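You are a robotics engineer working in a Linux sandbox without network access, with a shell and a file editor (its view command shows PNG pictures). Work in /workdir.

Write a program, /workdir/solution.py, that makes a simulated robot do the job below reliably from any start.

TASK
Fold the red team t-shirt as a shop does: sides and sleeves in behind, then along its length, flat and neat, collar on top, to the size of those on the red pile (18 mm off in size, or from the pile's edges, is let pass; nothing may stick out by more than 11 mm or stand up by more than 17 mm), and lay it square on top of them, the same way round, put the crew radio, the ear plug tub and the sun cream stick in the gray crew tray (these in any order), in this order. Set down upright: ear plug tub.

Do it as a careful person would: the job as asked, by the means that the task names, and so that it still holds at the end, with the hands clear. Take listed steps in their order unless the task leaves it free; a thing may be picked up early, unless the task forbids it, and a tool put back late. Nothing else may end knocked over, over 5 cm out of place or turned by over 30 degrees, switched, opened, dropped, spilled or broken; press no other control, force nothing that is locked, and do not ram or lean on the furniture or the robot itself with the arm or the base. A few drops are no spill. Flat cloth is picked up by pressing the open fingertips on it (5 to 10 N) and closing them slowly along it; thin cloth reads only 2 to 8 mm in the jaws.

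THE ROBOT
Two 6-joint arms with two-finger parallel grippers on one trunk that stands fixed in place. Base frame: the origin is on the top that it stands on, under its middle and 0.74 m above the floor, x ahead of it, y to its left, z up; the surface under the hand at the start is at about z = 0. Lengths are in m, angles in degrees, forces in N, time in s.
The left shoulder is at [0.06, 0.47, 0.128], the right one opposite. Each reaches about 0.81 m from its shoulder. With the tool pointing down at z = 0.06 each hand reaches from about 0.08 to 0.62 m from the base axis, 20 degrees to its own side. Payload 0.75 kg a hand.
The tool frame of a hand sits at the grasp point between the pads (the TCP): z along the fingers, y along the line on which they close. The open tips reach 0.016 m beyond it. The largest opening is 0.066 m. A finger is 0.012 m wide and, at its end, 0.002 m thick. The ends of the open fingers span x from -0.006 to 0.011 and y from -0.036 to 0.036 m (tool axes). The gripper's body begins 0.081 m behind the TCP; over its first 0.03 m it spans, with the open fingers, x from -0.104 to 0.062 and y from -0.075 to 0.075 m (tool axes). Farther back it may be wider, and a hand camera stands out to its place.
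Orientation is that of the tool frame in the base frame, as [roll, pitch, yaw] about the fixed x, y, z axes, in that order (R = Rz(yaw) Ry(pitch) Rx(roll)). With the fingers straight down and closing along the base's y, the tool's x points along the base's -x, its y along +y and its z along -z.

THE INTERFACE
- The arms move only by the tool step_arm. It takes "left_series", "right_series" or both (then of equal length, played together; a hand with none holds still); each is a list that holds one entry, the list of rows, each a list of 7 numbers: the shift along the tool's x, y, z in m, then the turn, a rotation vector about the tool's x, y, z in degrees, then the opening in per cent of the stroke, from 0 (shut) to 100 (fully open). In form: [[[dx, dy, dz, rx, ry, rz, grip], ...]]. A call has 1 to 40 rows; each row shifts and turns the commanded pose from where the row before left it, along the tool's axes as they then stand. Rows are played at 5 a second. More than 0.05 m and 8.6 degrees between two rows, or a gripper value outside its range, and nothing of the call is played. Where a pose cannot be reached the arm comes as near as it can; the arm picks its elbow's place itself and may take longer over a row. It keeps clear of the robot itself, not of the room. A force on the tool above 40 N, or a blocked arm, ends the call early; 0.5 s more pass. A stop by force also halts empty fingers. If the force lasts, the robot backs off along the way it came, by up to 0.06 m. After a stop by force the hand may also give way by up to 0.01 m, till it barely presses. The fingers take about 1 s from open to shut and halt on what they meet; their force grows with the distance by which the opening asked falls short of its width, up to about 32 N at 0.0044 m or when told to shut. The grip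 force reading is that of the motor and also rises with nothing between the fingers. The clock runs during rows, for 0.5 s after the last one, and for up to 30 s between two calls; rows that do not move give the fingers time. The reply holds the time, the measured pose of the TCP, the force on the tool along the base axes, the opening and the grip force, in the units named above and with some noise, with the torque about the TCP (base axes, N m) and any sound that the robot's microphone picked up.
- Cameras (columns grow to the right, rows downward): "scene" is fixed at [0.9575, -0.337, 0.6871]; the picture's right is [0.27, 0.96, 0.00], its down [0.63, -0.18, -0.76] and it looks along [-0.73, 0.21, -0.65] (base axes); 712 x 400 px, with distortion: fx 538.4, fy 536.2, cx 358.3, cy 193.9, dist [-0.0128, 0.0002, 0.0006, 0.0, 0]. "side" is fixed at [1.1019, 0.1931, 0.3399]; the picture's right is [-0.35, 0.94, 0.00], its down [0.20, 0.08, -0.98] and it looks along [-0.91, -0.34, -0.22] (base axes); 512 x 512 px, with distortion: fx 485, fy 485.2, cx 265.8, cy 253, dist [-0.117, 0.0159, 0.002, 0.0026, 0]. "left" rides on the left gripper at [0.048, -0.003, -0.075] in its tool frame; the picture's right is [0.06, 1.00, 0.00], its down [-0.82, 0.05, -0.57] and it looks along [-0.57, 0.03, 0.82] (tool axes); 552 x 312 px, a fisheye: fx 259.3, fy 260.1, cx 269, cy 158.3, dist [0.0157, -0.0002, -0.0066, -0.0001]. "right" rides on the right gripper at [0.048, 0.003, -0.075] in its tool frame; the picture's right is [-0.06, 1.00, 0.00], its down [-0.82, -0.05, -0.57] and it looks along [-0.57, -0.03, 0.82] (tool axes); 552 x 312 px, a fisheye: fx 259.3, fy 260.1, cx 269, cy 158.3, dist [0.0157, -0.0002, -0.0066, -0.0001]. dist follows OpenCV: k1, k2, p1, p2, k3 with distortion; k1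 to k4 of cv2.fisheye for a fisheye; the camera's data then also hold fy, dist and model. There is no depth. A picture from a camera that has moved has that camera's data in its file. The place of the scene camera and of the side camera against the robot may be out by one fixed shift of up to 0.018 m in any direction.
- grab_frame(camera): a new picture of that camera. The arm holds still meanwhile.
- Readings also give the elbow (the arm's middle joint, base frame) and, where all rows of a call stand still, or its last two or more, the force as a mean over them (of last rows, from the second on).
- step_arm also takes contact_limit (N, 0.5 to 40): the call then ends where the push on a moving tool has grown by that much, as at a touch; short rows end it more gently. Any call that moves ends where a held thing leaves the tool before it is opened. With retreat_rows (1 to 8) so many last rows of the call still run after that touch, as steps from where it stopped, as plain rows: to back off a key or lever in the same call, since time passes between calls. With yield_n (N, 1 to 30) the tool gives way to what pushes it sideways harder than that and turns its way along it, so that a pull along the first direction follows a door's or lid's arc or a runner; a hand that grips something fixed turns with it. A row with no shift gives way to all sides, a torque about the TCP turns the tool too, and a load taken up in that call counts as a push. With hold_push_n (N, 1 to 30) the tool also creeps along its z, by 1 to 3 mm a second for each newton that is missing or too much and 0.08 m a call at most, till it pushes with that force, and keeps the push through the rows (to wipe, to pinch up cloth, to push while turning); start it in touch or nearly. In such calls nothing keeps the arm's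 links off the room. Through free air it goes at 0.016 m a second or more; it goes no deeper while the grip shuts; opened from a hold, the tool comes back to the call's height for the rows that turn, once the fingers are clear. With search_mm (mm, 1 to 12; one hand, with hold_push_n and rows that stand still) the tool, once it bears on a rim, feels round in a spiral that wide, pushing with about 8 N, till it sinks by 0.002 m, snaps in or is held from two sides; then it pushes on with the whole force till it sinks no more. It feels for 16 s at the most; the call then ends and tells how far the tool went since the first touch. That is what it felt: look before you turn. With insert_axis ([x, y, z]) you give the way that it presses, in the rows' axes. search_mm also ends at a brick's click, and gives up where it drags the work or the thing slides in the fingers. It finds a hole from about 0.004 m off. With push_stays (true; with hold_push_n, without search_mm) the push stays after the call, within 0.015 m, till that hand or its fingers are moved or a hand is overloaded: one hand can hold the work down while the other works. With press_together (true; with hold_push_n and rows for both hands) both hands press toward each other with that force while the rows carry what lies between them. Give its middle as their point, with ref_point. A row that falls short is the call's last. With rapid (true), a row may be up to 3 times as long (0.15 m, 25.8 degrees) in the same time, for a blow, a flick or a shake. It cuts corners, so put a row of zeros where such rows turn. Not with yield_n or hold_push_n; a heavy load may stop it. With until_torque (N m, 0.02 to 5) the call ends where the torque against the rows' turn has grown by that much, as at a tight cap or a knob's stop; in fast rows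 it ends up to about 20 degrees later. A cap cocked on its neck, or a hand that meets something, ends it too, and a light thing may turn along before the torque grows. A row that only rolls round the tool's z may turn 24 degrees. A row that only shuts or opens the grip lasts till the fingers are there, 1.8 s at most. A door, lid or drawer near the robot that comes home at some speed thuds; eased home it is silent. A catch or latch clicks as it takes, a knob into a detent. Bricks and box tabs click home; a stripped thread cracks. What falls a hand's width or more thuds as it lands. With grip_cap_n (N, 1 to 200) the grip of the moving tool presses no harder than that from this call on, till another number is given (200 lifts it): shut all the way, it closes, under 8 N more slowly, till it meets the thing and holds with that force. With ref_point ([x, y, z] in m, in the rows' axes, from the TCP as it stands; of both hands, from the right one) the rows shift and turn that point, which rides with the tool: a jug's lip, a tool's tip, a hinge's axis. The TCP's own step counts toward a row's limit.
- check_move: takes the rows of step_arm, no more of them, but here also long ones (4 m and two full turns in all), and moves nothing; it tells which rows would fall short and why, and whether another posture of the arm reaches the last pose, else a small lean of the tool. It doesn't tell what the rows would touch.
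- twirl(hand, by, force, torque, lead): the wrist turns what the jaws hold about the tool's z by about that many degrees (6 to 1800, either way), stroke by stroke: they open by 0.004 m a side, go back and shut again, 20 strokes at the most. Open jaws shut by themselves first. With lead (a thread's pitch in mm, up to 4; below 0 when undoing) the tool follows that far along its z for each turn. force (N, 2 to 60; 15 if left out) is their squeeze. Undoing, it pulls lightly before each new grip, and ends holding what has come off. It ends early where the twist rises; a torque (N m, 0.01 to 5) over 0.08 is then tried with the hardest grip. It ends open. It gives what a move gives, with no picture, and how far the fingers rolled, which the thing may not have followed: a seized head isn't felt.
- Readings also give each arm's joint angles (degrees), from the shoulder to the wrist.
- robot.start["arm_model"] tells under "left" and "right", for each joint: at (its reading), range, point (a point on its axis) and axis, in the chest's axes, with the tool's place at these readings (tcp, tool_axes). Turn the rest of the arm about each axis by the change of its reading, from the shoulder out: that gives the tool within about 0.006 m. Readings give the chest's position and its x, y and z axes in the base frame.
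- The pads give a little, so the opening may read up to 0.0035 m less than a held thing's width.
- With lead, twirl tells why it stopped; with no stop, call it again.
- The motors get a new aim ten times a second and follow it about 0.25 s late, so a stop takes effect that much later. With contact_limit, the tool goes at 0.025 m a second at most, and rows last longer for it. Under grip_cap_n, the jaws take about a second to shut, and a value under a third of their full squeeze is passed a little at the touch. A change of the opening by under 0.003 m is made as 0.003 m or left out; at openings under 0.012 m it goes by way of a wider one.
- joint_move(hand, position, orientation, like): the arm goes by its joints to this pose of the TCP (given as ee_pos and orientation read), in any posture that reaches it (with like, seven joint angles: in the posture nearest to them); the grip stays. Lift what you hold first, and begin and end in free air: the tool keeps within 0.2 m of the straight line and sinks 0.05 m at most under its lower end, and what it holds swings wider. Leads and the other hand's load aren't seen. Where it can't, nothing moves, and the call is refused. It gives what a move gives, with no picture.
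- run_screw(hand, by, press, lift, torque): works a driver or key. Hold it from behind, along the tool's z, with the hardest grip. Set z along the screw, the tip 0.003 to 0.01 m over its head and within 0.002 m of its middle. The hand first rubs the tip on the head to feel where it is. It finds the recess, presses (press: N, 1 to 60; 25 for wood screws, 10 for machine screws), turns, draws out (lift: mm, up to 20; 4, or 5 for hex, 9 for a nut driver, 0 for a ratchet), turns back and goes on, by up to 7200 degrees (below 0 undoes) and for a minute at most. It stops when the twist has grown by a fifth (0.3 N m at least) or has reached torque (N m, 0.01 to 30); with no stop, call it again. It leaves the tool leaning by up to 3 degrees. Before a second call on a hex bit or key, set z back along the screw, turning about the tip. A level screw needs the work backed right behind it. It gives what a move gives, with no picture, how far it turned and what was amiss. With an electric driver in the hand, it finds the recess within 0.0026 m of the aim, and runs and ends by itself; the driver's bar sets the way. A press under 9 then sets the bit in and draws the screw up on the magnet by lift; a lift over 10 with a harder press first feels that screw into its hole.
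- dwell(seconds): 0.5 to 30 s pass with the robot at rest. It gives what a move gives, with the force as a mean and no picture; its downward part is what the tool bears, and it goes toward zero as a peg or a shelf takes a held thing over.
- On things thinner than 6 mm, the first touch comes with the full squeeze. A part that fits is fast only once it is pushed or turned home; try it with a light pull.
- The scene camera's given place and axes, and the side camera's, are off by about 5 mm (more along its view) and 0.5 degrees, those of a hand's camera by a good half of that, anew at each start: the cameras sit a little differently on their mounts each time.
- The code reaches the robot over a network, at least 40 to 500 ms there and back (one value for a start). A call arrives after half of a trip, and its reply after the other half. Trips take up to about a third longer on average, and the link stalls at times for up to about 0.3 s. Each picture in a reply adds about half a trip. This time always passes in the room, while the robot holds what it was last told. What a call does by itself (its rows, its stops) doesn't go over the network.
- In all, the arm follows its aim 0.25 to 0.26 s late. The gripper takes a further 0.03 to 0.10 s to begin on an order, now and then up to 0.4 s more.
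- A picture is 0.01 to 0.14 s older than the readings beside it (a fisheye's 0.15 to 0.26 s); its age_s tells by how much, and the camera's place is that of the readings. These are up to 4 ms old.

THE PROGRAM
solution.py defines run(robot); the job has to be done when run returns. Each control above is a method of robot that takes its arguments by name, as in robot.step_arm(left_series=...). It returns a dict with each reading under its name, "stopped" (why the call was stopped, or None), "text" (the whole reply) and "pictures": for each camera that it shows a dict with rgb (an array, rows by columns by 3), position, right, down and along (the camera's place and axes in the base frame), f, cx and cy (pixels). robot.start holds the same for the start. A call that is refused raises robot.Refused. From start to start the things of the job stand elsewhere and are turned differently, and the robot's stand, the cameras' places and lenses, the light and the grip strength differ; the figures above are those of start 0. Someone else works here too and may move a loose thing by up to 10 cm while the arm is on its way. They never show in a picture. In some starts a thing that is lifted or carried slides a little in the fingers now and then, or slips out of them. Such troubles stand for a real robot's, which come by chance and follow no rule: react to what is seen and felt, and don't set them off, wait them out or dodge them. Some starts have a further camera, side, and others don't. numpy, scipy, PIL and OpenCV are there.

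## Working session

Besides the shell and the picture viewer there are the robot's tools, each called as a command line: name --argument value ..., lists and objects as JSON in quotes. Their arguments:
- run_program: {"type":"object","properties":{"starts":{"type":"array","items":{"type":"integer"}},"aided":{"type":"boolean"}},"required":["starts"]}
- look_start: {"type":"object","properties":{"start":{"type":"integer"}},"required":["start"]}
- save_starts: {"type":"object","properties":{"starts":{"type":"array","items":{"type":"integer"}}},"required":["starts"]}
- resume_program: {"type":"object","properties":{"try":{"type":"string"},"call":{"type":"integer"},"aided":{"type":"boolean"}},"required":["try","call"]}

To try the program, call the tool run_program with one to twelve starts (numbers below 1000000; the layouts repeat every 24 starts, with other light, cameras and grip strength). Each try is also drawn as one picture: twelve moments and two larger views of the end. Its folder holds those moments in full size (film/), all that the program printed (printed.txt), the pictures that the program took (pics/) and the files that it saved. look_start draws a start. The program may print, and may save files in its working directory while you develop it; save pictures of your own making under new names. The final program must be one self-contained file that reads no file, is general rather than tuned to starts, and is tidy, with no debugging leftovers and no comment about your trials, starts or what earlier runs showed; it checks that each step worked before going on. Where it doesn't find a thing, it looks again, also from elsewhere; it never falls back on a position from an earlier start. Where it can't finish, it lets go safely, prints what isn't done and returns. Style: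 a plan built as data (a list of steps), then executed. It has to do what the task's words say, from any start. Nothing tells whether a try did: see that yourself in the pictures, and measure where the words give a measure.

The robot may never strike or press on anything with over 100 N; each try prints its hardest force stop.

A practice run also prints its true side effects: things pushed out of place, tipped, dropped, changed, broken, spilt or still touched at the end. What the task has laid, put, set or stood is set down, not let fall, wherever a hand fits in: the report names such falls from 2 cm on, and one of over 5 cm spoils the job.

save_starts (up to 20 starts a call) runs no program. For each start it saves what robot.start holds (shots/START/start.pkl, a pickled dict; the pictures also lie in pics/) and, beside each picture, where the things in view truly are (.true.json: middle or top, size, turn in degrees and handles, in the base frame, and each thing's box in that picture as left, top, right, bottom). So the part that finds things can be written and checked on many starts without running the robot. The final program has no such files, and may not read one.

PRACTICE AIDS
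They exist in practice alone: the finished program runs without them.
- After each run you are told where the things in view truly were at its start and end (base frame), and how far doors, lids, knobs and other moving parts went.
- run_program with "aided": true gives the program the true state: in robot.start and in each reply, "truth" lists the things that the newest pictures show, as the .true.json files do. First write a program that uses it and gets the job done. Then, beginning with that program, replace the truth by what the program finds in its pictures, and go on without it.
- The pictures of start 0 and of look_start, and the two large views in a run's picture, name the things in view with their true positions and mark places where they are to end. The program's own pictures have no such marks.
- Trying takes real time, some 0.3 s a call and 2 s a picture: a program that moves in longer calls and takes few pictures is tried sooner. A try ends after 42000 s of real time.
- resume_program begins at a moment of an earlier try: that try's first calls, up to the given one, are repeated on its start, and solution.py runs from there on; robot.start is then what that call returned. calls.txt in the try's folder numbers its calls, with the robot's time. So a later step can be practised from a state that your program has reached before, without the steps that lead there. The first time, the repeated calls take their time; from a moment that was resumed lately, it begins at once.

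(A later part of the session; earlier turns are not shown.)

run_program --starts '[216,217,218,219,220,221,222,223,224,225,226,227]'

```text
start 216: the program ran to its end; ended at 479 s after 229 calls; force stops 0; side effects: none; picture: runs/087_start216/film.png
truly, at the start (base frame, m): red team t-shirt middle [0.321, 0.1, 0.002], its own corners (two of the hem, then the upper outer ends) [[0.581, -0.082, 0.002], [0.581, 0.282, 0.003], [0.194, 0.374, 0.003], [0.194, -0.174, 0.003]], the middle of its top edge [0.097, 0.1, 0.002], 100% lying open; crew radio middle [0.506, -0.208, 0.015], turned 96.0 degrees; gray crew tray top [0.335, -0.3, 0.004], turned 90.0 degrees; ear plug tub middle [0.49, -0.286, 0.023], turned 103.0 degrees; sun cream stick middle [0.475, -0.392, 0.035], turned 111.0 degrees; gray crew tray middle [0.335, -0.3, 0.015], turned 90.0 degrees
truly, at the end (base frame, m): red team t-shirt middle [0.358, 0.557, 0.052], its own corners (two of the hem, then the upper outer ends) [[0.266, 0.456, 0.051], [0.221, 0.551, 0.052], [0.355, 0.481, 0.057], [0.293, 0.591, 0.051]], the middle of its top edge [0.26, 0.504, 0.048], 28% lying open; crew radio middle [0.32, -0.268, 0.019], turned 90.0 degrees; gray crew tray top [0.335, -0.3, 0.004], turned 90.0 degrees; ear plug tub middle [0.377, -0.344, 0.027], turned 62.0 degrees; sun cream stick middle [0.291, -0.347, 0.039], turned 121.0 degrees; gray crew tray middle [0.335, -0.3, 0.015], turned 90.0 degrees; folded team t-shirt middle [0.348, 0.556, 0.031], turned 118.0 degrees; folded team t-shirt middle [0.347, 0.555, 0.01], turned 118.0 degrees

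start 217: the program ran to its end; ended at 445 s after 237 calls; force stops 0; side effects: none; picture: runs/087_start217/film.png
truly, at the start (base frame, m): red team t-shirt middle [0.321, 0.05, 0.002], its own corners (two of the hem, then the upper outer ends) [[0.581, -0.132, 0.002], [0.581, 0.232, 0.003], [0.194, 0.324, 0.003], [0.194, -0.224, 0.003]], the middle of its top edge [0.097, 0.05, 0.002], 100% lying open; crew radio middle [0.417, -0.208, 0.015], turned 77.0 degrees; gray crew tray top [0.335, -0.35, 0.004], turned 90.0 degrees; ear plug tub middle [0.501, -0.335, 0.023], turned 73.0 degrees; sun cream stick middle [0.539, -0.415, 0.035], turned 76.0 degrees; folded team t-shirt middle [0.359, 0.49, 0.031], turned 91.0 degrees; folded team t-shirt middle [0.362, 0.486, 0.01], turned 89.0 degrees; gray crew tray middle [0.335, -0.35, 0.015], turned 90.0 degrees
truly, at the end (base frame, m): red team t-shirt middle [0.368, 0.499, 0.052], its own corners (two of the hem, then the upper outer ends) [[0.241, 0.432, 0.049], [0.24, 0.543, 0.051], [0.319, 0.446, 0.056], [0.319, 0.541, 0.051]], the middle of its top edge [0.258, 0.511, 0.048], 29% lying open; crew radio middle [0.321, -0.32, 0.019], turned 91.0 degrees; gray crew tray top [0.335, -0.35, 0.004], turned 90.0 degrees; ear plug tub middle [0.378, -0.396, 0.027], turned 62.0 degrees; sun cream stick middle [0.29, -0.4, 0.039], turned 97.0 degrees; folded team t-shirt middle [0.364, 0.495, 0.031], turned 93.0 degrees; gray crew tray middle [0.335, -0.35, 0.015], turned 90.0 degrees; folded team t-shirt middle [0.358, 0.493, 0.01], turned 92.0 degrees

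start 218: the program ran to its end; ended at 408 s after 224 calls; force stops 0; side effects: none; picture: runs/087_start218/film.png
truly, at the start (base frame, m): red team t-shirt middle [0.321, 0.0, 0.002], its own corners (two of the hem, then the upper outer ends) [[0.581, -0.182, 0.002], [0.581, 0.182, 0.003], [0.194, 0.274, 0.003], [0.194, -0.274, 0.003]], the middle of its top edge [0.097, 0.0, 0.002], 100% lying open; crew radio middle [0.384, -0.236, 0.015], turned 80.0 degrees; gray crew tray top [0.335, -0.4, 0.004], turned 90.0 degrees; ear plug tub middle [0.477, -0.397, 0.023], turned 66.0 degrees; sun cream stick middle [0.53, -0.316, 0.035], turned 85.0 degrees; gray crew tray middle [0.335, -0.4, 0.015], turned 90.0 degrees
truly, at the end (base frame, m): red team t-shirt middle [0.411, 0.402, 0.052], its own corners (two of the hem, then the upper outer ends) [[0.287, 0.341, 0.053], [0.279, 0.451, 0.048], [0.349, 0.342, 0.052], [0.379, 0.422, 0.049]], the middle of its top edge [0.301, 0.409, 0.048], 29% lying open; crew radio middle [0.319, -0.37, 0.019], turned 90.0 degrees; gray crew tray top [0.335, -0.4, 0.004], turned 90.0 degrees; ear plug tub middle [0.376, -0.446, 0.027], turned 107.0 degrees; sun cream stick middle [0.289, -0.451, 0.039], turned 95.0 degrees; folded team t-shirt middle [0.403, 0.401, 0.031], turned 92.0 degrees; folded team t-shirt middle [0.4, 0.4, 0.01], turned 91.0 degrees; gray crew tray middle [0.335, -0.4, 0.015], turned 90.0 degrees

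start 219: the program ran to its end; ended at 494 s after 224 calls; force stops 0; side effects: none; picture: runs/087_start219/film.png
truly, at the start (base frame, m): red team t-shirt middle [0.321, 0.1, 0.002], its own corners (two of the hem, then the upper outer ends) [[0.581, -0.082, 0.002], [0.581, 0.282, 0.003], [0.194, 0.374, 0.003], [0.194, -0.174, 0.003]], the middle of its top edge [0.097, 0.1, 0.002], 100% lying open; crew radio middle [0.499, -0.222, 0.015], turned 85.0 degrees; gray crew tray top [0.335, -0.3, 0.004], turned 90.0 degrees; ear plug tub middle [0.527, -0.3, 0.023], turned 117.0 degrees; sun cream stick middle [0.49, -0.369, 0.035], turned 118.0 degrees; folded team t-shirt middle [0.407, 0.472, 0.031], turned 89.0 degrees; folded team t-shirt middle [0.41, 0.47, 0.01], turned 86.0 degrees; gray crew tray middle [0.335, -0.3, 0.015], turned 90.0 degrees
truly, at the end (base frame, m): red team t-shirt middle [0.426, 0.472, 0.052], its own corners (two of the hem, then the upper outer ends) [[0.301, 0.411, 0.047], [0.308, 0.503, 0.056], [0.371, 0.43, 0.059], [0.384, 0.511, 0.053]], the middle of its top edge [0.312, 0.487, 0.052], 28% lying open; crew radio middle [0.319, -0.267, 0.019], turned 91.0 degrees; gray crew tray top [0.335, -0.3, 0.004], turned 90.0 degrees; ear plug tub middle [0.374, -0.343, 0.027], turned 56.0 degrees; sun cream stick middle [0.289, -0.346, 0.039], turned 126.0 degrees; gray crew tray middle [0.335, -0.3, 0.015], turned 90.0 degrees; folded team t-shirt middle [0.428, 0.481, 0.031], turned 89.0 degrees; folded team t-shirt middle [0.423, 0.476, 0.01], turned 88.0 degrees

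start 220: the program ran to its end; ended at 531 s after 239 calls; force stops 0; side effects: none; picture: runs/087_start220/film.png
truly, at the start (base frame, m): red team t-shirt middle [0.321, 0.05, 0.002], its own corners (two of the hem, then the upper outer ends) [[0.581, -0.132, 0.002], [0.581, 0.232, 0.003], [0.194, 0.324, 0.003], [0.194, -0.224, 0.003]], the middle of its top edge [0.097, 0.05, 0.002], 100% lying open; crew radio middle [0.504, -0.226, 0.015], turned 84.0 degrees; gray crew tray top [0.335, -0.35, 0.004], turned 90.0 degrees; ear plug tub middle [0.504, -0.359, 0.023], turned 110.0 degrees; sun cream stick middle [0.48, -0.448, 0.035], turned 98.0 degrees; folded team t-shirt middle [0.397, 0.485, 0.031], turned 78.0 degrees; folded team t-shirt middle [0.399, 0.486, 0.01], turned 75.0 degrees; gray crew tray middle [0.335, -0.35, 0.015], turned 90.0 degrees
truly, at the end (base frame, m): red team t-shirt middle [0.417, 0.483, 0.052], its own corners (two of the hem, then the upper outer ends) [[0.299, 0.471, 0.052], [0.306, 0.556, 0.047], [0.359, 0.426, 0.057], [0.394, 0.543, 0.051]], the middle of its top edge [0.3, 0.512, 0.049], 28% lying open; crew radio middle [0.321, -0.318, 0.019], turned 91.0 degrees; gray crew tray top [0.335, -0.35, 0.004], turned 90.0 degrees; ear plug tub middle [0.375, -0.394, 0.027], turned 150.0 degrees; sun cream stick middle [0.288, -0.398, 0.039], turned 108.0 degrees; gray crew tray middle [0.335, -0.35, 0.015], turned 90.0 degrees; folded team t-shirt middle [0.405, 0.49, 0.031], turned 79.0 degrees; folded team t-shirt middle [0.404, 0.497, 0.01], turned 78.0 degrees

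start 221: the program ran to its end; ended at 495 s after 231 calls; force stops 0; side effects: none; picture: runs/087_start221/film.png
truly, at the start (base frame, m): red team t-shirt middle [0.321, 0.05, 0.002], its own corners (two of the hem, then the upper outer ends) [[0.581, -0.132, 0.002], [0.581, 0.232, 0.003], [0.194, 0.324, 0.003], [0.194, -0.224, 0.003]], the middle of its top edge [0.097, 0.05, 0.002], 100% lying open; crew radio middle [0.503, -0.244, 0.015], turned 109.0 degrees; gray crew tray top [0.335, -0.35, 0.004], turned 90.0 degrees; ear plug tub middle [0.556, -0.337, 0.023], turned 82.0 degrees; sun cream stick middle [0.512, -0.41, 0.035], turned 86.0 degrees; folded team t-shirt middle [0.386, 0.475, 0.031], turned 94.0 degrees; folded team t-shirt middle [0.386, 0.469, 0.01], turned 92.0 degrees; gray crew tray middle [0.335, -0.35, 0.015], turned 90.0 degrees
truly, at the end (base frame, m): red team t-shirt middle [0.394, 0.482, 0.052], its own corners (two of the hem, then the upper outer ends) [[0.268, 0.427, 0.05], [0.27, 0.516, 0.049], [0.355, 0.419, 0.056], [0.333, 0.517, 0.05]], the middle of its top edge [0.283, 0.475, 0.048], 28% lying open; crew radio middle [0.319, -0.318, 0.019], turned 90.0 degrees; gray crew tray top [0.335, -0.35, 0.004], turned 90.0 degrees; ear plug tub middle [0.377, -0.395, 0.027], turned 122.0 degrees; sun cream stick middle [0.289, -0.398, 0.039], turned 96.0 degrees; folded team t-shirt middle [0.384, 0.486, 0.031], turned 95.0 degrees; gray crew tray middle [0.335, -0.35, 0.015], turned 90.0 degrees; folded team t-shirt middle [0.378, 0.481, 0.01], turned 95.0 degrees

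start 222: the program ran to its end; ended at 488 s after 260 calls; force stops 0; side effects: none; picture: runs/087_start222/film.png
truly, at the start (base frame, m): red team t-shirt middle [0.321, 0.05, 0.002], its own corners (two of the hem, then the upper outer ends) [[0.581, -0.132, 0.002], [0.581, 0.232, 0.003], [0.194, 0.324, 0.003], [0.194, -0.224, 0.003]], the middle of its top edge [0.097, 0.05, 0.002], 100% lying open; crew radio middle [0.505, -0.224, 0.015], turned 74.0 degrees; gray crew tray top [0.335, -0.35, 0.004], turned 90.0 degrees; ear plug tub middle [0.508, -0.324, 0.023], turned 78.0 degrees; sun cream stick middle [0.516, -0.421, 0.035], turned 109.0 degrees; folded team t-shirt middle [0.322, 0.493, 0.031], turned 117.0 degrees; folded team t-shirt middle [0.325, 0.491, 0.01], turned 115.0 degrees; gray crew tray middle [0.335, -0.35, 0.015], turned 90.0 degrees
truly, at the end (base frame, m): red team t-shirt middle [0.33, 0.503, 0.052], its own corners (two of the hem, then the upper outer ends) [[0.243, 0.408, 0.05], [0.204, 0.469, 0.051], [0.332, 0.426, 0.058], [0.274, 0.54, 0.051]], the middle of its top edge [0.231, 0.442, 0.049], 27% lying open; crew radio middle [0.319, -0.318, 0.019], turned 90.0 degrees; gray crew tray top [0.335, -0.35, 0.004], turned 90.0 degrees; ear plug tub middle [0.378, -0.39, 0.027], turned 118.0 degrees; sun cream stick middle [0.287, -0.399, 0.039], turned 119.0 degrees; folded team t-shirt middle [0.315, 0.5, 0.031], turned 120.0 degrees; folded team t-shirt middle [0.316, 0.5, 0.01], turned 119.0 degrees; gray crew tray middle [0.335, -0.35, 0.015], turned 90.0 degrees

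start 223: the program ran to its end; ended at 559 s after 294 calls; force stops 0; side effects: none; picture: runs/087_start223/film.png
truly, at the start (base frame, m): red team t-shirt middle [0.371, 0.05, 0.002], its own corners (two of the hem, then the upper outer ends) [[0.631, -0.132, 0.002], [0.631, 0.232, 0.003], [0.244, 0.324, 0.003], [0.244, -0.224, 0.003]], the middle of its top edge [0.147, 0.05, 0.002], 100% lying open; crew radio middle [0.572, -0.248, 0.015], turned 88.0 degrees; gray crew tray top [0.385, -0.35, 0.004], turned 90.0 degrees; ear plug tub middle [0.521, -0.332, 0.023], turned 91.0 degrees; sun cream stick middle [0.578, -0.406, 0.035], turned 102.0 degrees; folded team t-shirt middle [0.373, 0.471, 0.031], turned 110.0 degrees; folded team t-shirt middle [0.375, 0.464, 0.01], turned 108.0 degrees; gray crew tray middle [0.385, -0.35, 0.015], turned 90.0 degrees
truly, at the end (base frame, m): red team t-shirt middle [0.387, 0.474, 0.051], its own corners (two of the hem, then the upper outer ends) [[0.304, 0.361, 0.048], [0.245, 0.476, 0.053], [0.336, 0.42, 0.051], [0.343, 0.498, 0.051]], the middle of its top edge [0.276, 0.446, 0.05], 30% lying open; crew radio middle [0.368, -0.322, 0.019], turned 91.0 degrees; gray crew tray top [0.385, -0.35, 0.004], turned 90.0 degrees; ear plug tub middle [0.426, -0.395, 0.027], turned 131.0 degrees; sun cream stick middle [0.337, -0.401, 0.039], turned 112.0 degrees; folded team t-shirt middle [0.371, 0.471, 0.031], turned 110.0 degrees; folded team t-shirt middle [0.37, 0.467, 0.01], turned 108.0 degrees; gray crew tray middle [0.385, -0.35, 0.015], turned 90.0 degrees

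start 224: the program ran to its end; ended at 561 s after 248 calls; force stops 0; side effects: none; picture: runs/087_start224/film.png
truly, at the start (base frame, m): red team t-shirt middle [0.321, 0.05, 0.002], its own corners (two of the hem, then the upper outer ends) [[0.581, -0.132, 0.002], [0.581, 0.232, 0.003], [0.194, 0.324, 0.003], [0.194, -0.224, 0.003]], the middle of its top edge [0.097, 0.05, 0.002], 100% lying open; crew radio middle [0.502, -0.259, 0.015], turned 82.0 degrees; gray crew tray top [0.335, -0.35, 0.004], turned 90.0 degrees; ear plug tub middle [0.541, -0.353, 0.023], turned 69.0 degrees; sun cream stick middle [0.482, -0.428, 0.035], turned 88.0 degrees; folded team t-shirt middle [0.359, 0.476, 0.031], turned 70.0 degrees; folded team t-shirt middle [0.36, 0.47, 0.01], turned 67.0 degrees; gray crew tray middle [0.335, -0.35, 0.015], turned 90.0 degrees
truly, at the end (base frame, m): red team t-shirt middle [0.37, 0.477, 0.052], its own corners (two of the hem, then the upper outer ends) [[0.248, 0.486, 0.054], [0.264, 0.552, 0.049], [0.301, 0.442, 0.055], [0.349, 0.542, 0.051]], the middle of its top edge [0.258, 0.505, 0.05], 27% lying open; crew radio middle [0.322, -0.318, 0.019], turned 90.0 degrees; gray crew tray top [0.335, -0.35, 0.004], turned 90.0 degrees; ear plug tub middle [0.377, -0.395, 0.027], turned 58.0 degrees; sun cream stick middle [0.289, -0.397, 0.039], turned 99.0 degrees; folded team t-shirt middle [0.359, 0.483, 0.031], turned 76.0 degrees; folded team t-shirt middle [0.357, 0.489, 0.01], turned 75.0 degrees; gray crew tray middle [0.335, -0.35, 0.015], turned 90.0 degrees

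start 225: the program ran to its end; ended at 516 s after 281 calls; force stops 0; side effects: none; picture: runs/087_start225/film.png
truly, at the start (base frame, m): red team t-shirt middle [0.371, 0.1, 0.002], its own corners (two of the hem, then the upper outer ends) [[0.631, -0.082, 0.002], [0.631, 0.282, 0.003], [0.244, 0.374, 0.003], [0.244, -0.174, 0.003]], the middle of its top edge [0.147, 0.1, 0.002], 100% lying open; crew radio middle [0.572, -0.193, 0.015], turned 92.0 degrees; gray crew tray top [0.385, -0.3, 0.004], turned 90.0 degrees; ear plug tub middle [0.528, -0.337, 0.023], turned 80.0 degrees; sun cream stick middle [0.548, -0.406, 0.035], turned 70.0 degrees; gray crew tray middle [0.385, -0.3, 0.015], turned 90.0 degrees
truly, at the end (base frame, m): red team t-shirt middle [0.377, 0.535, 0.052], its own corners (two of the hem, then the upper outer ends) [[0.241, 0.508, 0.043], [0.278, 0.606, 0.048], [0.307, 0.494, 0.055], [0.342, 0.59, 0.051]], the middle of its top edge [0.258, 0.551, 0.047], 29% lying open; crew radio middle [0.365, -0.269, 0.019], turned 90.0 degrees; gray crew tray top [0.385, -0.3, 0.004], turned 90.0 degrees; ear plug tub middle [0.427, -0.344, 0.027], turned 70.0 degrees; sun cream stick middle [0.363, -0.339, 0.022], turned 111.0 degrees; gray crew tray middle [0.385, -0.3, 0.015], turned 90.0 degrees; folded team t-shirt middle [0.36, 0.545, 0.031], turned 79.0 degrees; folded team t-shirt middle [0.359, 0.552, 0.01], turned 80.0 degrees
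Not done: stand the ear plug tub in the tray (the ear plug tub is not to be seen)
Not done: see that all three are in the tray (the ear plug tub is not to be seen)

start 226: the program ran to its end; ended at 454 s after 234 calls; force stops 0; side effects: none; picture: runs/087_start226/film.png
truly, at the start (base frame, m): red team t-shirt middle [0.321, 0.05, 0.002], its own corners (two of the hem, then the upper outer ends) [[0.581, -0.132, 0.002], [0.581, 0.232, 0.003], [0.194, 0.324, 0.003], [0.194, -0.224, 0.003]], the middle of its top edge [0.097, 0.05, 0.002], 100% lying open; crew radio middle [0.517, -0.218, 0.015], turned 97.0 degrees; gray crew tray top [0.335, -0.35, 0.004], turned 90.0 degrees; ear plug tub middle [0.475, -0.324, 0.023], turned 108.0 degrees; sun cream stick middle [0.548, -0.419, 0.035], turned 105.0 degrees; folded team t-shirt middle [0.397, 0.475, 0.031], turned 108.0 degrees; folded team t-shirt middle [0.399, 0.465, 0.01], turned 105.0 degrees; gray crew tray middle [0.335, -0.35, 0.015], turned 90.0 degrees
truly, at the end (base frame, m): red team t-shirt middle [0.412, 0.483, 0.052], its own corners (two of the hem, then the upper outer ends) [[0.305, 0.396, 0.049], [0.276, 0.489, 0.052], [0.371, 0.424, 0.053], [0.368, 0.51, 0.051]], the middle of its top edge [0.308, 0.453, 0.047], 29% lying open; crew radio middle [0.319, -0.32, 0.019], turned 90.0 degrees; gray crew tray top [0.335, -0.35, 0.004], turned 90.0 degrees; ear plug tub middle [0.376, -0.394, 0.027], turned 148.0 degrees; sun cream stick middle [0.289, -0.397, 0.039], turned 119.0 degrees; gray crew tray middle [0.335, -0.35, 0.015], turned 90.0 degrees; folded team t-shirt middle [0.402, 0.482, 0.031], turned 108.0 degrees; folded team t-shirt middle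 [0.4, 0.477, 0.01], turned 107.0 degrees

start 227: the program ran to its end; ended at 501 s after 252 calls; force stops 0; side effects: none; picture: runs/087_start227/film.png
truly, at the start (base frame, m): red team t-shirt middle [0.321, 0.1, 0.002], its own corners (two of the hem, then the upper outer ends) [[0.581, -0.082, 0.002], [0.581, 0.282, 0.003], [0.194, 0.374, 0.003], [0.194, -0.174, 0.003]], the middle of its top edge [0.097, 0.1, 0.002], 100% lying open; crew radio middle [0.523, -0.219, 0.015], turned 91.0 degrees; gray crew tray top [0.335, -0.3, 0.004], turned 90.0 degrees; ear plug tub middle [0.53, -0.288, 0.023], turned 92.0 degrees; sun cream stick middle [0.504, -0.351, 0.035], turned 94.0 degrees; gray crew tray middle [0.335, -0.3, 0.015], turned 90.0 degrees
truly, at the end (base frame, m): red team t-shirt middle [0.427, 0.5, 0.051], its own corners (two of the hem, then the upper outer ends) [[0.315, 0.428, 0.053], [0.29, 0.507, 0.052], [0.392, 0.438, 0.055], [0.384, 0.553, 0.051]], the middle of its top edge [0.316, 0.497, 0.049], 28% lying open; crew radio middle [0.319, -0.269, 0.019], turned 91.0 degrees; gray crew tray top [0.335, -0.3, 0.004], turned 90.0 degrees; ear plug tub middle [0.377, -0.343, 0.027], turned 82.0 degrees; sun cream stick middle [0.289, -0.348, 0.039], turned 95.0 degrees; gray crew tray middle [0.335, -0.3, 0.015], turned 90.0 degrees; folded team t-shirt middle [0.409, 0.501, 0.031], turned 96.0 degrees; folded team t-shirt middle [0.408, 0.493, 0.01], turned 96.0 degrees
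```

```bash
cd /workdir && OMP_NUM_THREADS=1 python3 dev/fu.py 087 2>&1 | tail -30; cat runs/087_start225/printed.txt; tail -60 runs/087_start225/calls.txt | cut -c1-200
```

```text
087/216 lay w222 | L[114,110,100] R[109,108,100] w223 fit u[-133,117] v[-108,115] seen 0.88
087/217 lay w221 | L[119,118,105] R[108,106,101] w227 fit u[-135,113] v[-107,118] seen 0.95
087/218 lay w238 | L[121,115,109] R[116,113,102] w237 fit u[-135,116] v[-108,121] seen 0.93
087/219 lay w224 | L[113,110,104] R[113,111,105] w226 fit u[-130,114] v[-111,111] seen 0.97
087/220 lay w218 | L[112,107,100] R[107,105,104] w219 fit u[-135,118] v[-107,105] seen 0.92
087/221 lay w229 | L[113,108,100] R[121,116,104] w234 fit u[-134,125] v[-113,114] seen 0.88
087/222 lay w216 | L[107,107,100] R[110,109,102] w217 fit u[-133,123] v[-110,106] seen 0.93
087/223 lay w243 | L[118,115,105] R[124,120,110] w242 fit u[-135,123] v[-116,109] seen 0.84
087/224 lay w212 | L[108,107,100] R[106,106,102] w214 fit u[-135,119] v[-105,107] seen 0.91
087/225 lay w226 | L[112,110,101] R[119,117,108] w231 fit u[-135,124] v[-114,106] seen 0.84
087/226 lay w222 | L[112,111,105] R[115,114,103] w227 fit u[-133,118] v[-111,111] seen 0.90
087/227 lay w228 | L[108,108,101] R[120,114,102] w228 fit u[-134,126] v[-108,107] seen 0.87
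Not done: stand the ear plug tub in the tray (the ear plug tub is not to be seen)
Not done: see that all three are in the tray (the ear plug tub is not to be seen)
222 420.2 s step_arm
223 421.4 s step_arm
224 423.1 s step_arm
225 425.1 s step_arm
226 427.3 s step_arm
227 428.9 s step_arm
228 431.1 s step_arm
229 431.1 s grab_frame
230 434.8 s step_arm
231 434.8 s grab_frame
232 438.1 s step_arm
233 438.1 s grab_frame
234 441.4 s step_arm
235 441.5 s grab_frame
236 445.6 s step_arm
237 445.6 s grab_frame
238 450.5 s step_arm
239 450.6 s grab_frame
240 453.0 s step_arm
241 453.8 s step_arm
242 454.6 s joint_move
243 455.8 s step_arm
244 456.5 s step_arm
245 457.7 s joint_move
246 459.0 s step_arm
247 459.2 s grab_frame
248 462.8 s step_arm
249 464.0 s step_arm
250 464.1 s grab_frame
251 466.6 s step_arm
252 468.4 s step_arm
253 469.6 s step_arm
254 472.3 s step_arm
255 474.3 s step_arm
256 476.5 s step_arm
257 478.1 s step_arm
258 480.2 s step_arm
259 480.3 s grab_frame
260 483.3 s step_arm
261 483.4 s grab_frame
262 486.6 s step_arm
263 486.6 s grab_frame
264 489.4 s step_arm
265 489.5 s grab_frame
266 493.0 s step_arm
267 493.1 s grab_frame
268 496.1 s step_arm
269 496.2 s grab_frame
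270 499.4 s step_arm
271 499.5 s grab_frame
272 503.6 s step_arm
273 503.7 s grab_frame
274 508.6 s step_arm
275 508.7 s grab_frame
276 511.0 s step_arm
277 511.8 s step_arm
278 512.6 s joint_move
279 513.8 s step_arm
280 514.5 s step_arm
281 515.8 s joint_move
```

View /workdir/runs/087_start225/film.png

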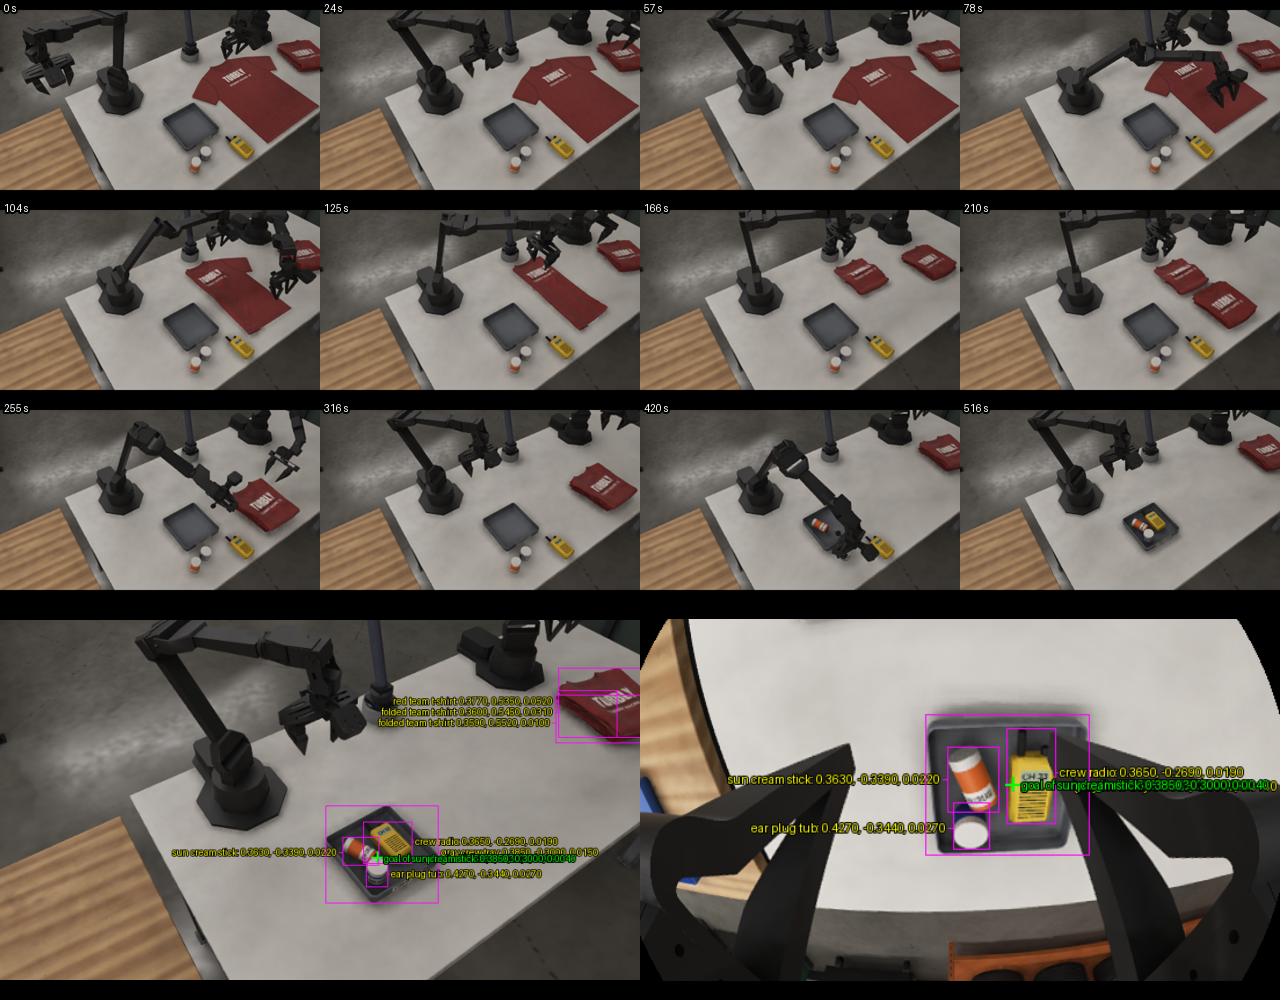

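View /workdir/view/a.png

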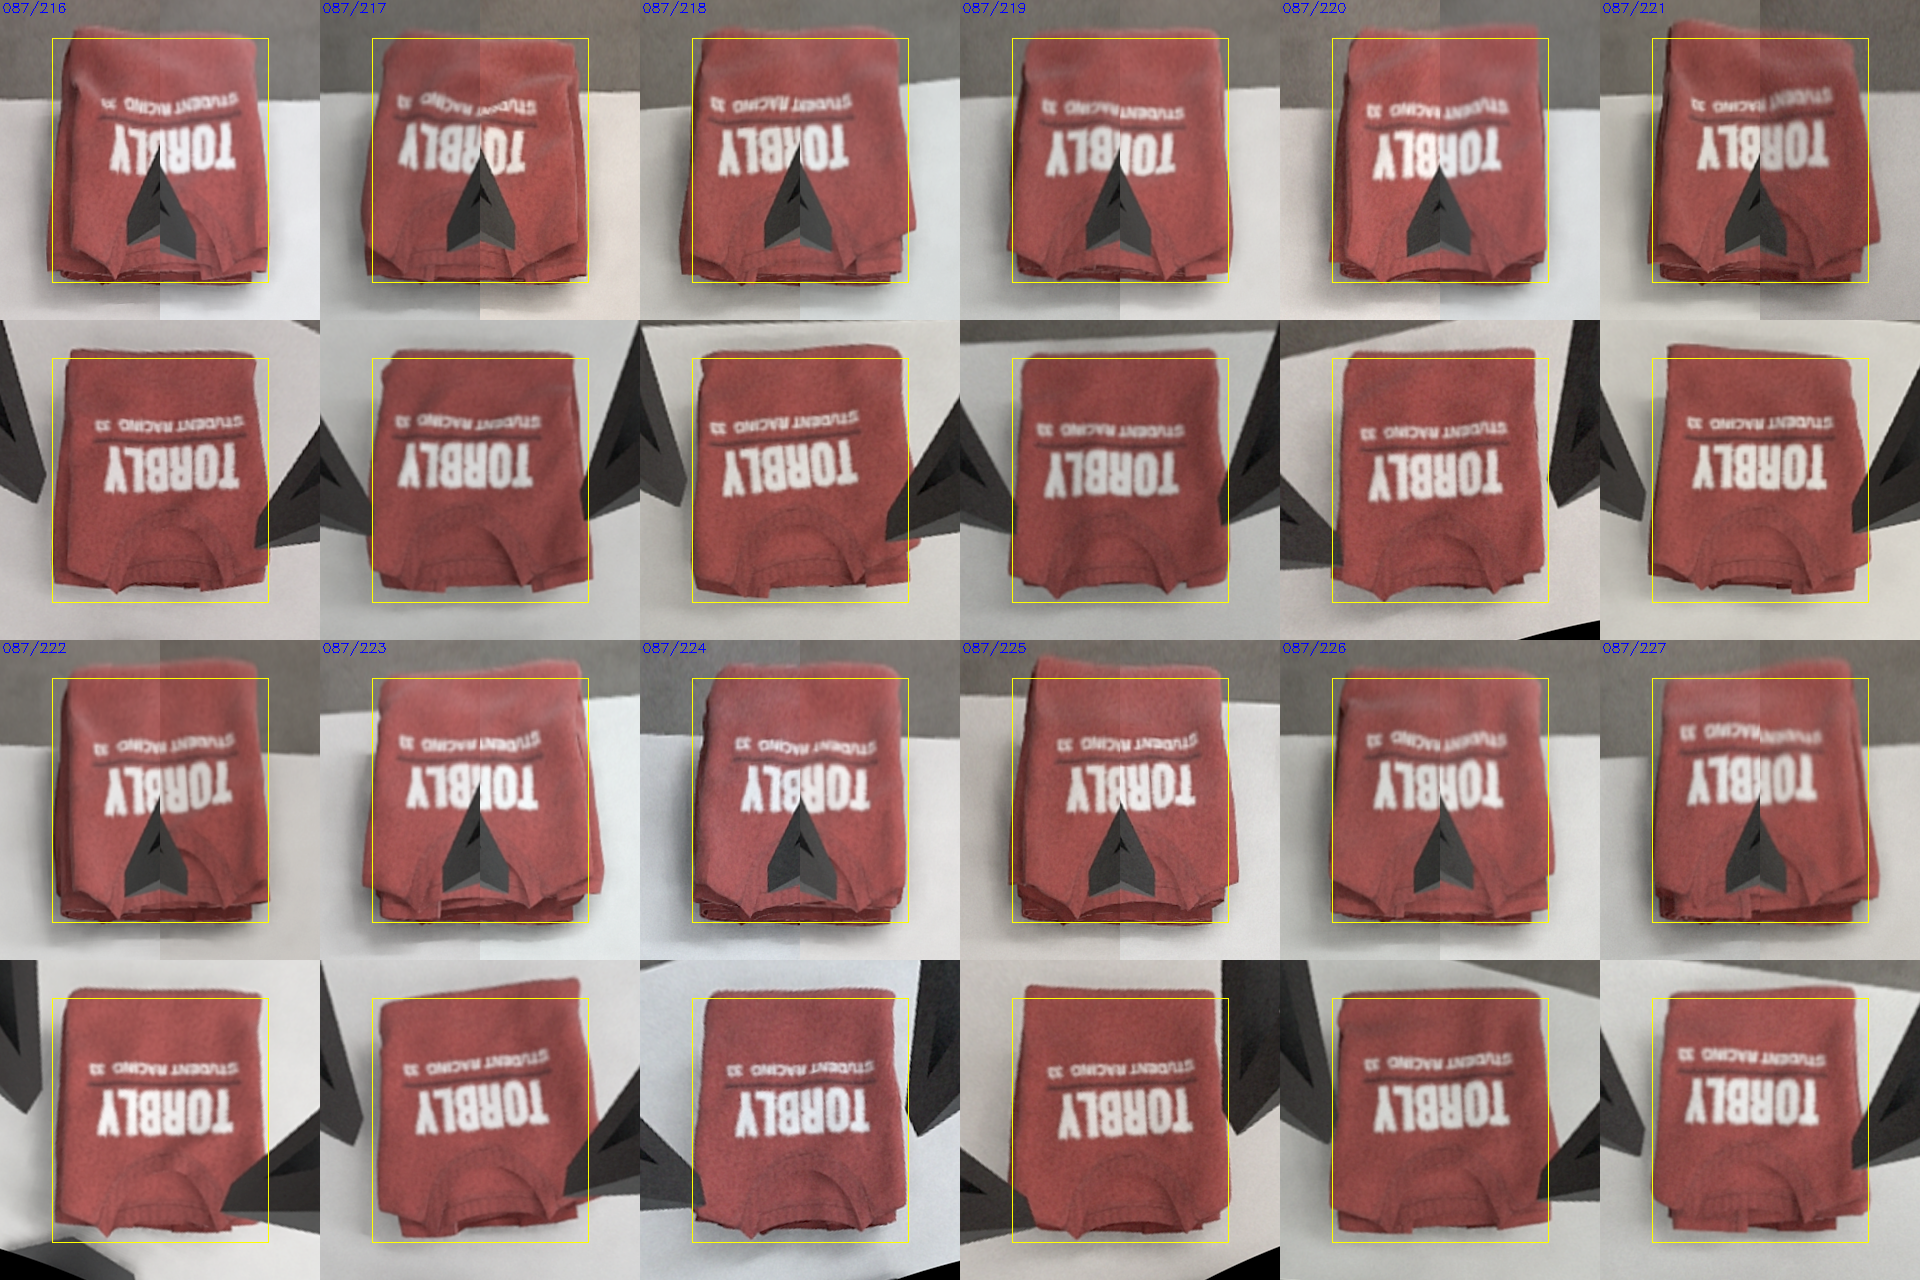

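```bash
cd /workdir && ls runs/087_start225/pics | grep png | tail -40; sed -n 195,228p runs/087_start225/calls.txt; cat dev/mont.py; cat dev/fu.py; cat dev/rp.py; ls runs/087_start225 runs/087_start225/film
```

```text
154_left.png
155_right.png
157_left.png
158_right.png
159_scene.png
167_left.png
168_right.png
179_left.png
180_right.png
190_left.png
198_left.png
206_left.png
211_left.png
217_left.png
223_left.png
228_left.png
234_left.png
237_right.png
240_right.png
250_right.png
252_right.png
254_right.png
257_right.png
267_right.png
269_right.png
271_right.png
273_right.png
276_right.png
278_right.png
286_right.png
289_right.png
299_right.png
301_right.png
303_right.png
305_right.png
307_right.png
310_right.png
312_right.png
314_right.png
316_right.png
195 377.2 s step_arm
196 378.6 s step_arm
197 381.0 s step_arm
198 381.1 s grab_frame
199 382.6 s step_arm
200 383.9 s step_arm
201 384.0 s grab_frame
202 386.6 s step_arm
203 387.8 s step_arm
204 387.8 s grab_frame
205 390.3 s step_arm
206 393.5 s step_arm
207 394.7 s step_arm
208 397.4 s step_arm
209 399.4 s step_arm
210 401.6 s step_arm
211 403.0 s step_arm
212 404.9 s step_arm
213 405.0 s grab_frame
214 407.7 s step_arm
215 407.7 s grab_frame
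216 410.7 s step_arm
217 410.7 s grab_frame
218 413.5 s step_arm
219 414.7 s step_arm
220 414.7 s grab_frame
221 417.2 s step_arm
222 420.2 s step_arm
223 421.4 s step_arm
224 423.1 s step_arm
225 425.1 s step_arm
226 427.3 s step_arm
227 428.9 s step_arm
228 431.1 s step_arm
import sys, cv2, numpy as np, glob, os
# usage: mont.py run out cols height ids...
run,out,cols,H=sys.argv[1],sys.argv[2],int(sys.argv[3]),int(sys.argv[4])
d=glob.glob(f'runs/{run}*')[0]
fs=[]
for a in sys.argv[5:]:
    fs+=sorted(glob.glob(f'{d}/pics/{a}*.png')) or sorted(glob.glob(f'{d}/{a}*.png')) or sorted(glob.glob(f'{d}/**/{a}*.png',recursive=True))
ims=[]
for f in fs:
    im=cv2.imread(f); im=cv2.resize(im,(int(im.shape[1]*H/im.shape[0]),H),interpolation=cv2.INTER_AREA if H<im.shape[0] else cv2.INTER_CUBIC)
    cv2.putText(im,os.path.basename(f)[:-4],(4,16),0,0.55,(0,255,255),1); ims.append(im)
rows=[np.hstack(ims[i:i+cols]) for i in range(0,len(ims),cols)]
W=max(r.shape[1] for r in rows)
cv2.imwrite(f'view/{out}.png',np.vstack([np.pad(r,((0,0),(0,W-r.shape[1]),(0,0))) for r in rows]))
# fu.py run... : unaided runs; shirt on the pile after lay / after smoothing (pile frame as fitted before the lay), and last look
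import sys; sys.path.insert(0,'/workdir/dev')
from rp import *
from tl import top
from multiprocessing import Pool
def edges(vs,p):
    E=[]; half=[]; 
    for v,side in zip(vs,(1,-1)):
        c=cam(v); im=top(c,p.x,p.y,p.yaw,0.058,box=False).astype(float); red=(im[...,2]>1.25*im[...,1])&(im[...,2]>45); red=ndimage.binary_opening(red,iterations=1)
        red=red[:,:160] if side>0 else red[:,:159:-1]
        e=np.where(red.any(1),160-red.argmax(1),0); E.append([int(e[200:285].max()),int(e[120:200].max()),int(e[38:120].max())])
        im=top(c,p.x,p.y,p.yaw,0.058); half.append(im[:,:160] if side>0 else im[:,160:])
    return E,np.hstack(half)
def one(d):
    nm=d.split('/')[-1].replace('_start','/')
    try:
        rig,views=load(d); sc=[i for i,v in enumerate(views) if v.camera=='scene']
        pairs=[(a,b) for a,b in zip(views,views[1:]) if a.camera=='left' and b.camera=='right' and b.n==a.n+1 and abs(tip(a)[1]-tip(b)[1])<8 and abs(tip(a)[0][2]-.2)<.012 and a.n>100]
        a,b=pairs[0]; yaw=(tip(a)[1]+tip(b)[1])/2; g=Frame(*((tip(a)[0]+tip(b)[0])/2)[:2],yaw).shifted(.15)
        pv=[v for v in views if v.n<a.n and v.camera=='left' and tip(v)[0][2]>.235][-1]
        p=fit_place([pv],RED,PILE_OUTLINE,g).values.shifted(-PILE_OFFSET)
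        E0,im0=edges(pairs[0],p); E,im1=edges(pairs[-1],p)
        f=fit_shirt(list(pairs[-1]),on_pile(Shirt(p,.244,{1:FOLDED_EDGE,-1:FOLDED_EDGE}),p.shifted(PILE_OFFSET))); c=p.to_own(f.values.outline())
        s=f"{nm} lay w{max(E0[0])+max(E0[1])} | L{E[0]} R{E[1]} w{max(E[0])+max(E[1])} fit u{mm([c[:,0].min(),c[:,0].max()])} v{mm([c[:,1].min(),c[:,1].max()])} seen {f.seen:.2f}"
        lv=[v for v in views if v.camera=='left'][-1]; t,y=tip(lv)
        q,_=match_outline([lv],RED,PILE_OUTLINE,range(-45,46,5)); f=fit_shirt([lv],on_pile(f.values,q)).values; q=f.frame.shifted(f.length/2)
        im2=top(cam(lv),q.x,q.y,q.yaw,0.058); cv2.putText(im1,nm,(2,12),0,0.45,(255,0,0),1)
        return s.replace(', ',','),np.vstack([im1,im2])
    except Exception as e: return f'{nm} {e!r}',np.zeros((640,320,3),np.uint8)
if __name__=='__main__':
    ds=[d for a in sys.argv[1:] for d in sorted(glob.glob(f'/workdir/runs/{a}*'))]
    rows=Pool(4).map(one,ds); print('\n'.join(r[0] for r in rows)); ims=[r[1] for r in rows]
    while len(ims)%6: ims.append(np.zeros_like(ims[0]))
    cv2.imwrite('/workdir/view/a.png',np.vstack([np.hstack(ims[i:i+6]) for i in range(0,len(ims),6)]))
# offline replay of an unaided run: load(d) -> rig, views (calibrated)
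import glob, json, sys, os, pickle
sys.path.insert(0,'/workdir/dev')
exec(''.join(open(f).read() for f in sorted(glob.glob('/workdir/src/[0-9]*.py'))))
np.set_printoptions(linewidth=200, suppress=True, precision=3)
def mount(h):
    s = 1 if h == 'left' else -1
    r = unit(np.array([0.06*s, .9982, 0])); a = unit(np.array([-.5732, .0345*s, .8188])); a = unit(a - r*(a@r))
    return np.array([.0475, -.003*s, -.075]), np.column_stack([r, np.cross(a, r), a])
class FakeRig:
    def __init__(s):
        s.arms = {n: Arm(n) for n in HANDS}; s.scene_errors = np.zeros(6); s.reply = {}
        for a in s.arms.values(): a.pose = a.rest_pose
def load(d):
    rig = FakeRig(); views = []
    for f in sorted(glob.glob(d + '/pics/*.png')):
        n, cam = os.path.basename(f)[:-4].split('_')
        if n == '000' or cam == 'side': continue
        p = json.load(open(f[:-4] + '.json')); p['rgb'] = cv2.imread(f)[:, :, ::-1].copy()
        if cam in HANDS:
            mp, mA = mount(cam); A = np.column_stack([p['right'], p['down'], p['along']]); U, _, Vt = np.linalg.svd(A); T = U @ Vt @ mA.T
            rig.reply = {cam + '_ee_pos': np.array(p['position']) - T @ mp, cam + '_orientation': Rotation.from_matrix(T).as_euler('xyz', degrees=True)}
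        v = View(rig, cam, p); v.n = int(n); views.append(v)
    cf = d + '/cal.pkl'
    if os.path.exists(cf): rig.scene_errors, rig.arms['left'].errors, rig.arms['right'].errors, rig.open = pickle.load(open(cf, 'rb'))
    else:
        rough, _ = match_outline(views[:3], RED, Shirt(Frame(0, 0, 0)).own_outline(), range(-30, 31, 3))
        rig.open = astuple(calibrate(rig, views[:19], rough))
        pickle.dump((rig.scene_errors, rig.arms['left'].errors, rig.arms['right'].errors, rig.open), open(cf, 'wb'))
    return rig, views
def cam(v):
    p, A = v.place(); c = dict(v.picture); c['position'] = p; c['right'], c['down'], c['along'] = A.T; c['name'] = v.camera; return c
def tip(v):
    tcp, A = v.rig.arms[v.camera].true_tcp(v.joints); return tcp + TIP * A[:, 2], np.degrees(np.arctan2(-A[0, 1], A[1, 1]))
def mm(x): return np.round(np.asarray(x, float) * 1e3).astype(int).tolist()
def fr(f): return f'({f.x*1e3:.0f},{f.y*1e3:.0f},{f.yaw:.1f})' if f else 'None'
def sh(s): return f'{fr(s.frame)} len {s.length*1e3:.0f} skew {s.skew*1e3:.0f} ' + ' '.join(f'{k}:{mm(v)}' for k, v in s.edges.items())
if __name__ == '__main__':
    rig, views = load(glob.glob('/workdir/runs/' + sys.argv[1] + '*')[0]); print(rig.open)
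    for v in views[19:]:
        if v.camera in HANDS: t, y = tip(v); print(v.n, v.camera, mm(t), round(y, 1))
runs/087_start225:
cal.pkl
calls.txt
film
film.png
pics
printed.txt
solution.py

runs/087_start225/film:
00_0s.png
01_24s.png
02_57s.png
03_78s.png
04_104s.png
05_125s.png
06_166s.png
07_210s.png
08_255s.png
09_316s.png
10_420s.png
11_516s.png
```

```bash
cd /workdir && python3 dev/mont.py 087_start225 b 3 340 237 240 250 252 254 257 267 269 271 273 276 278
```

```text
(no output)
```

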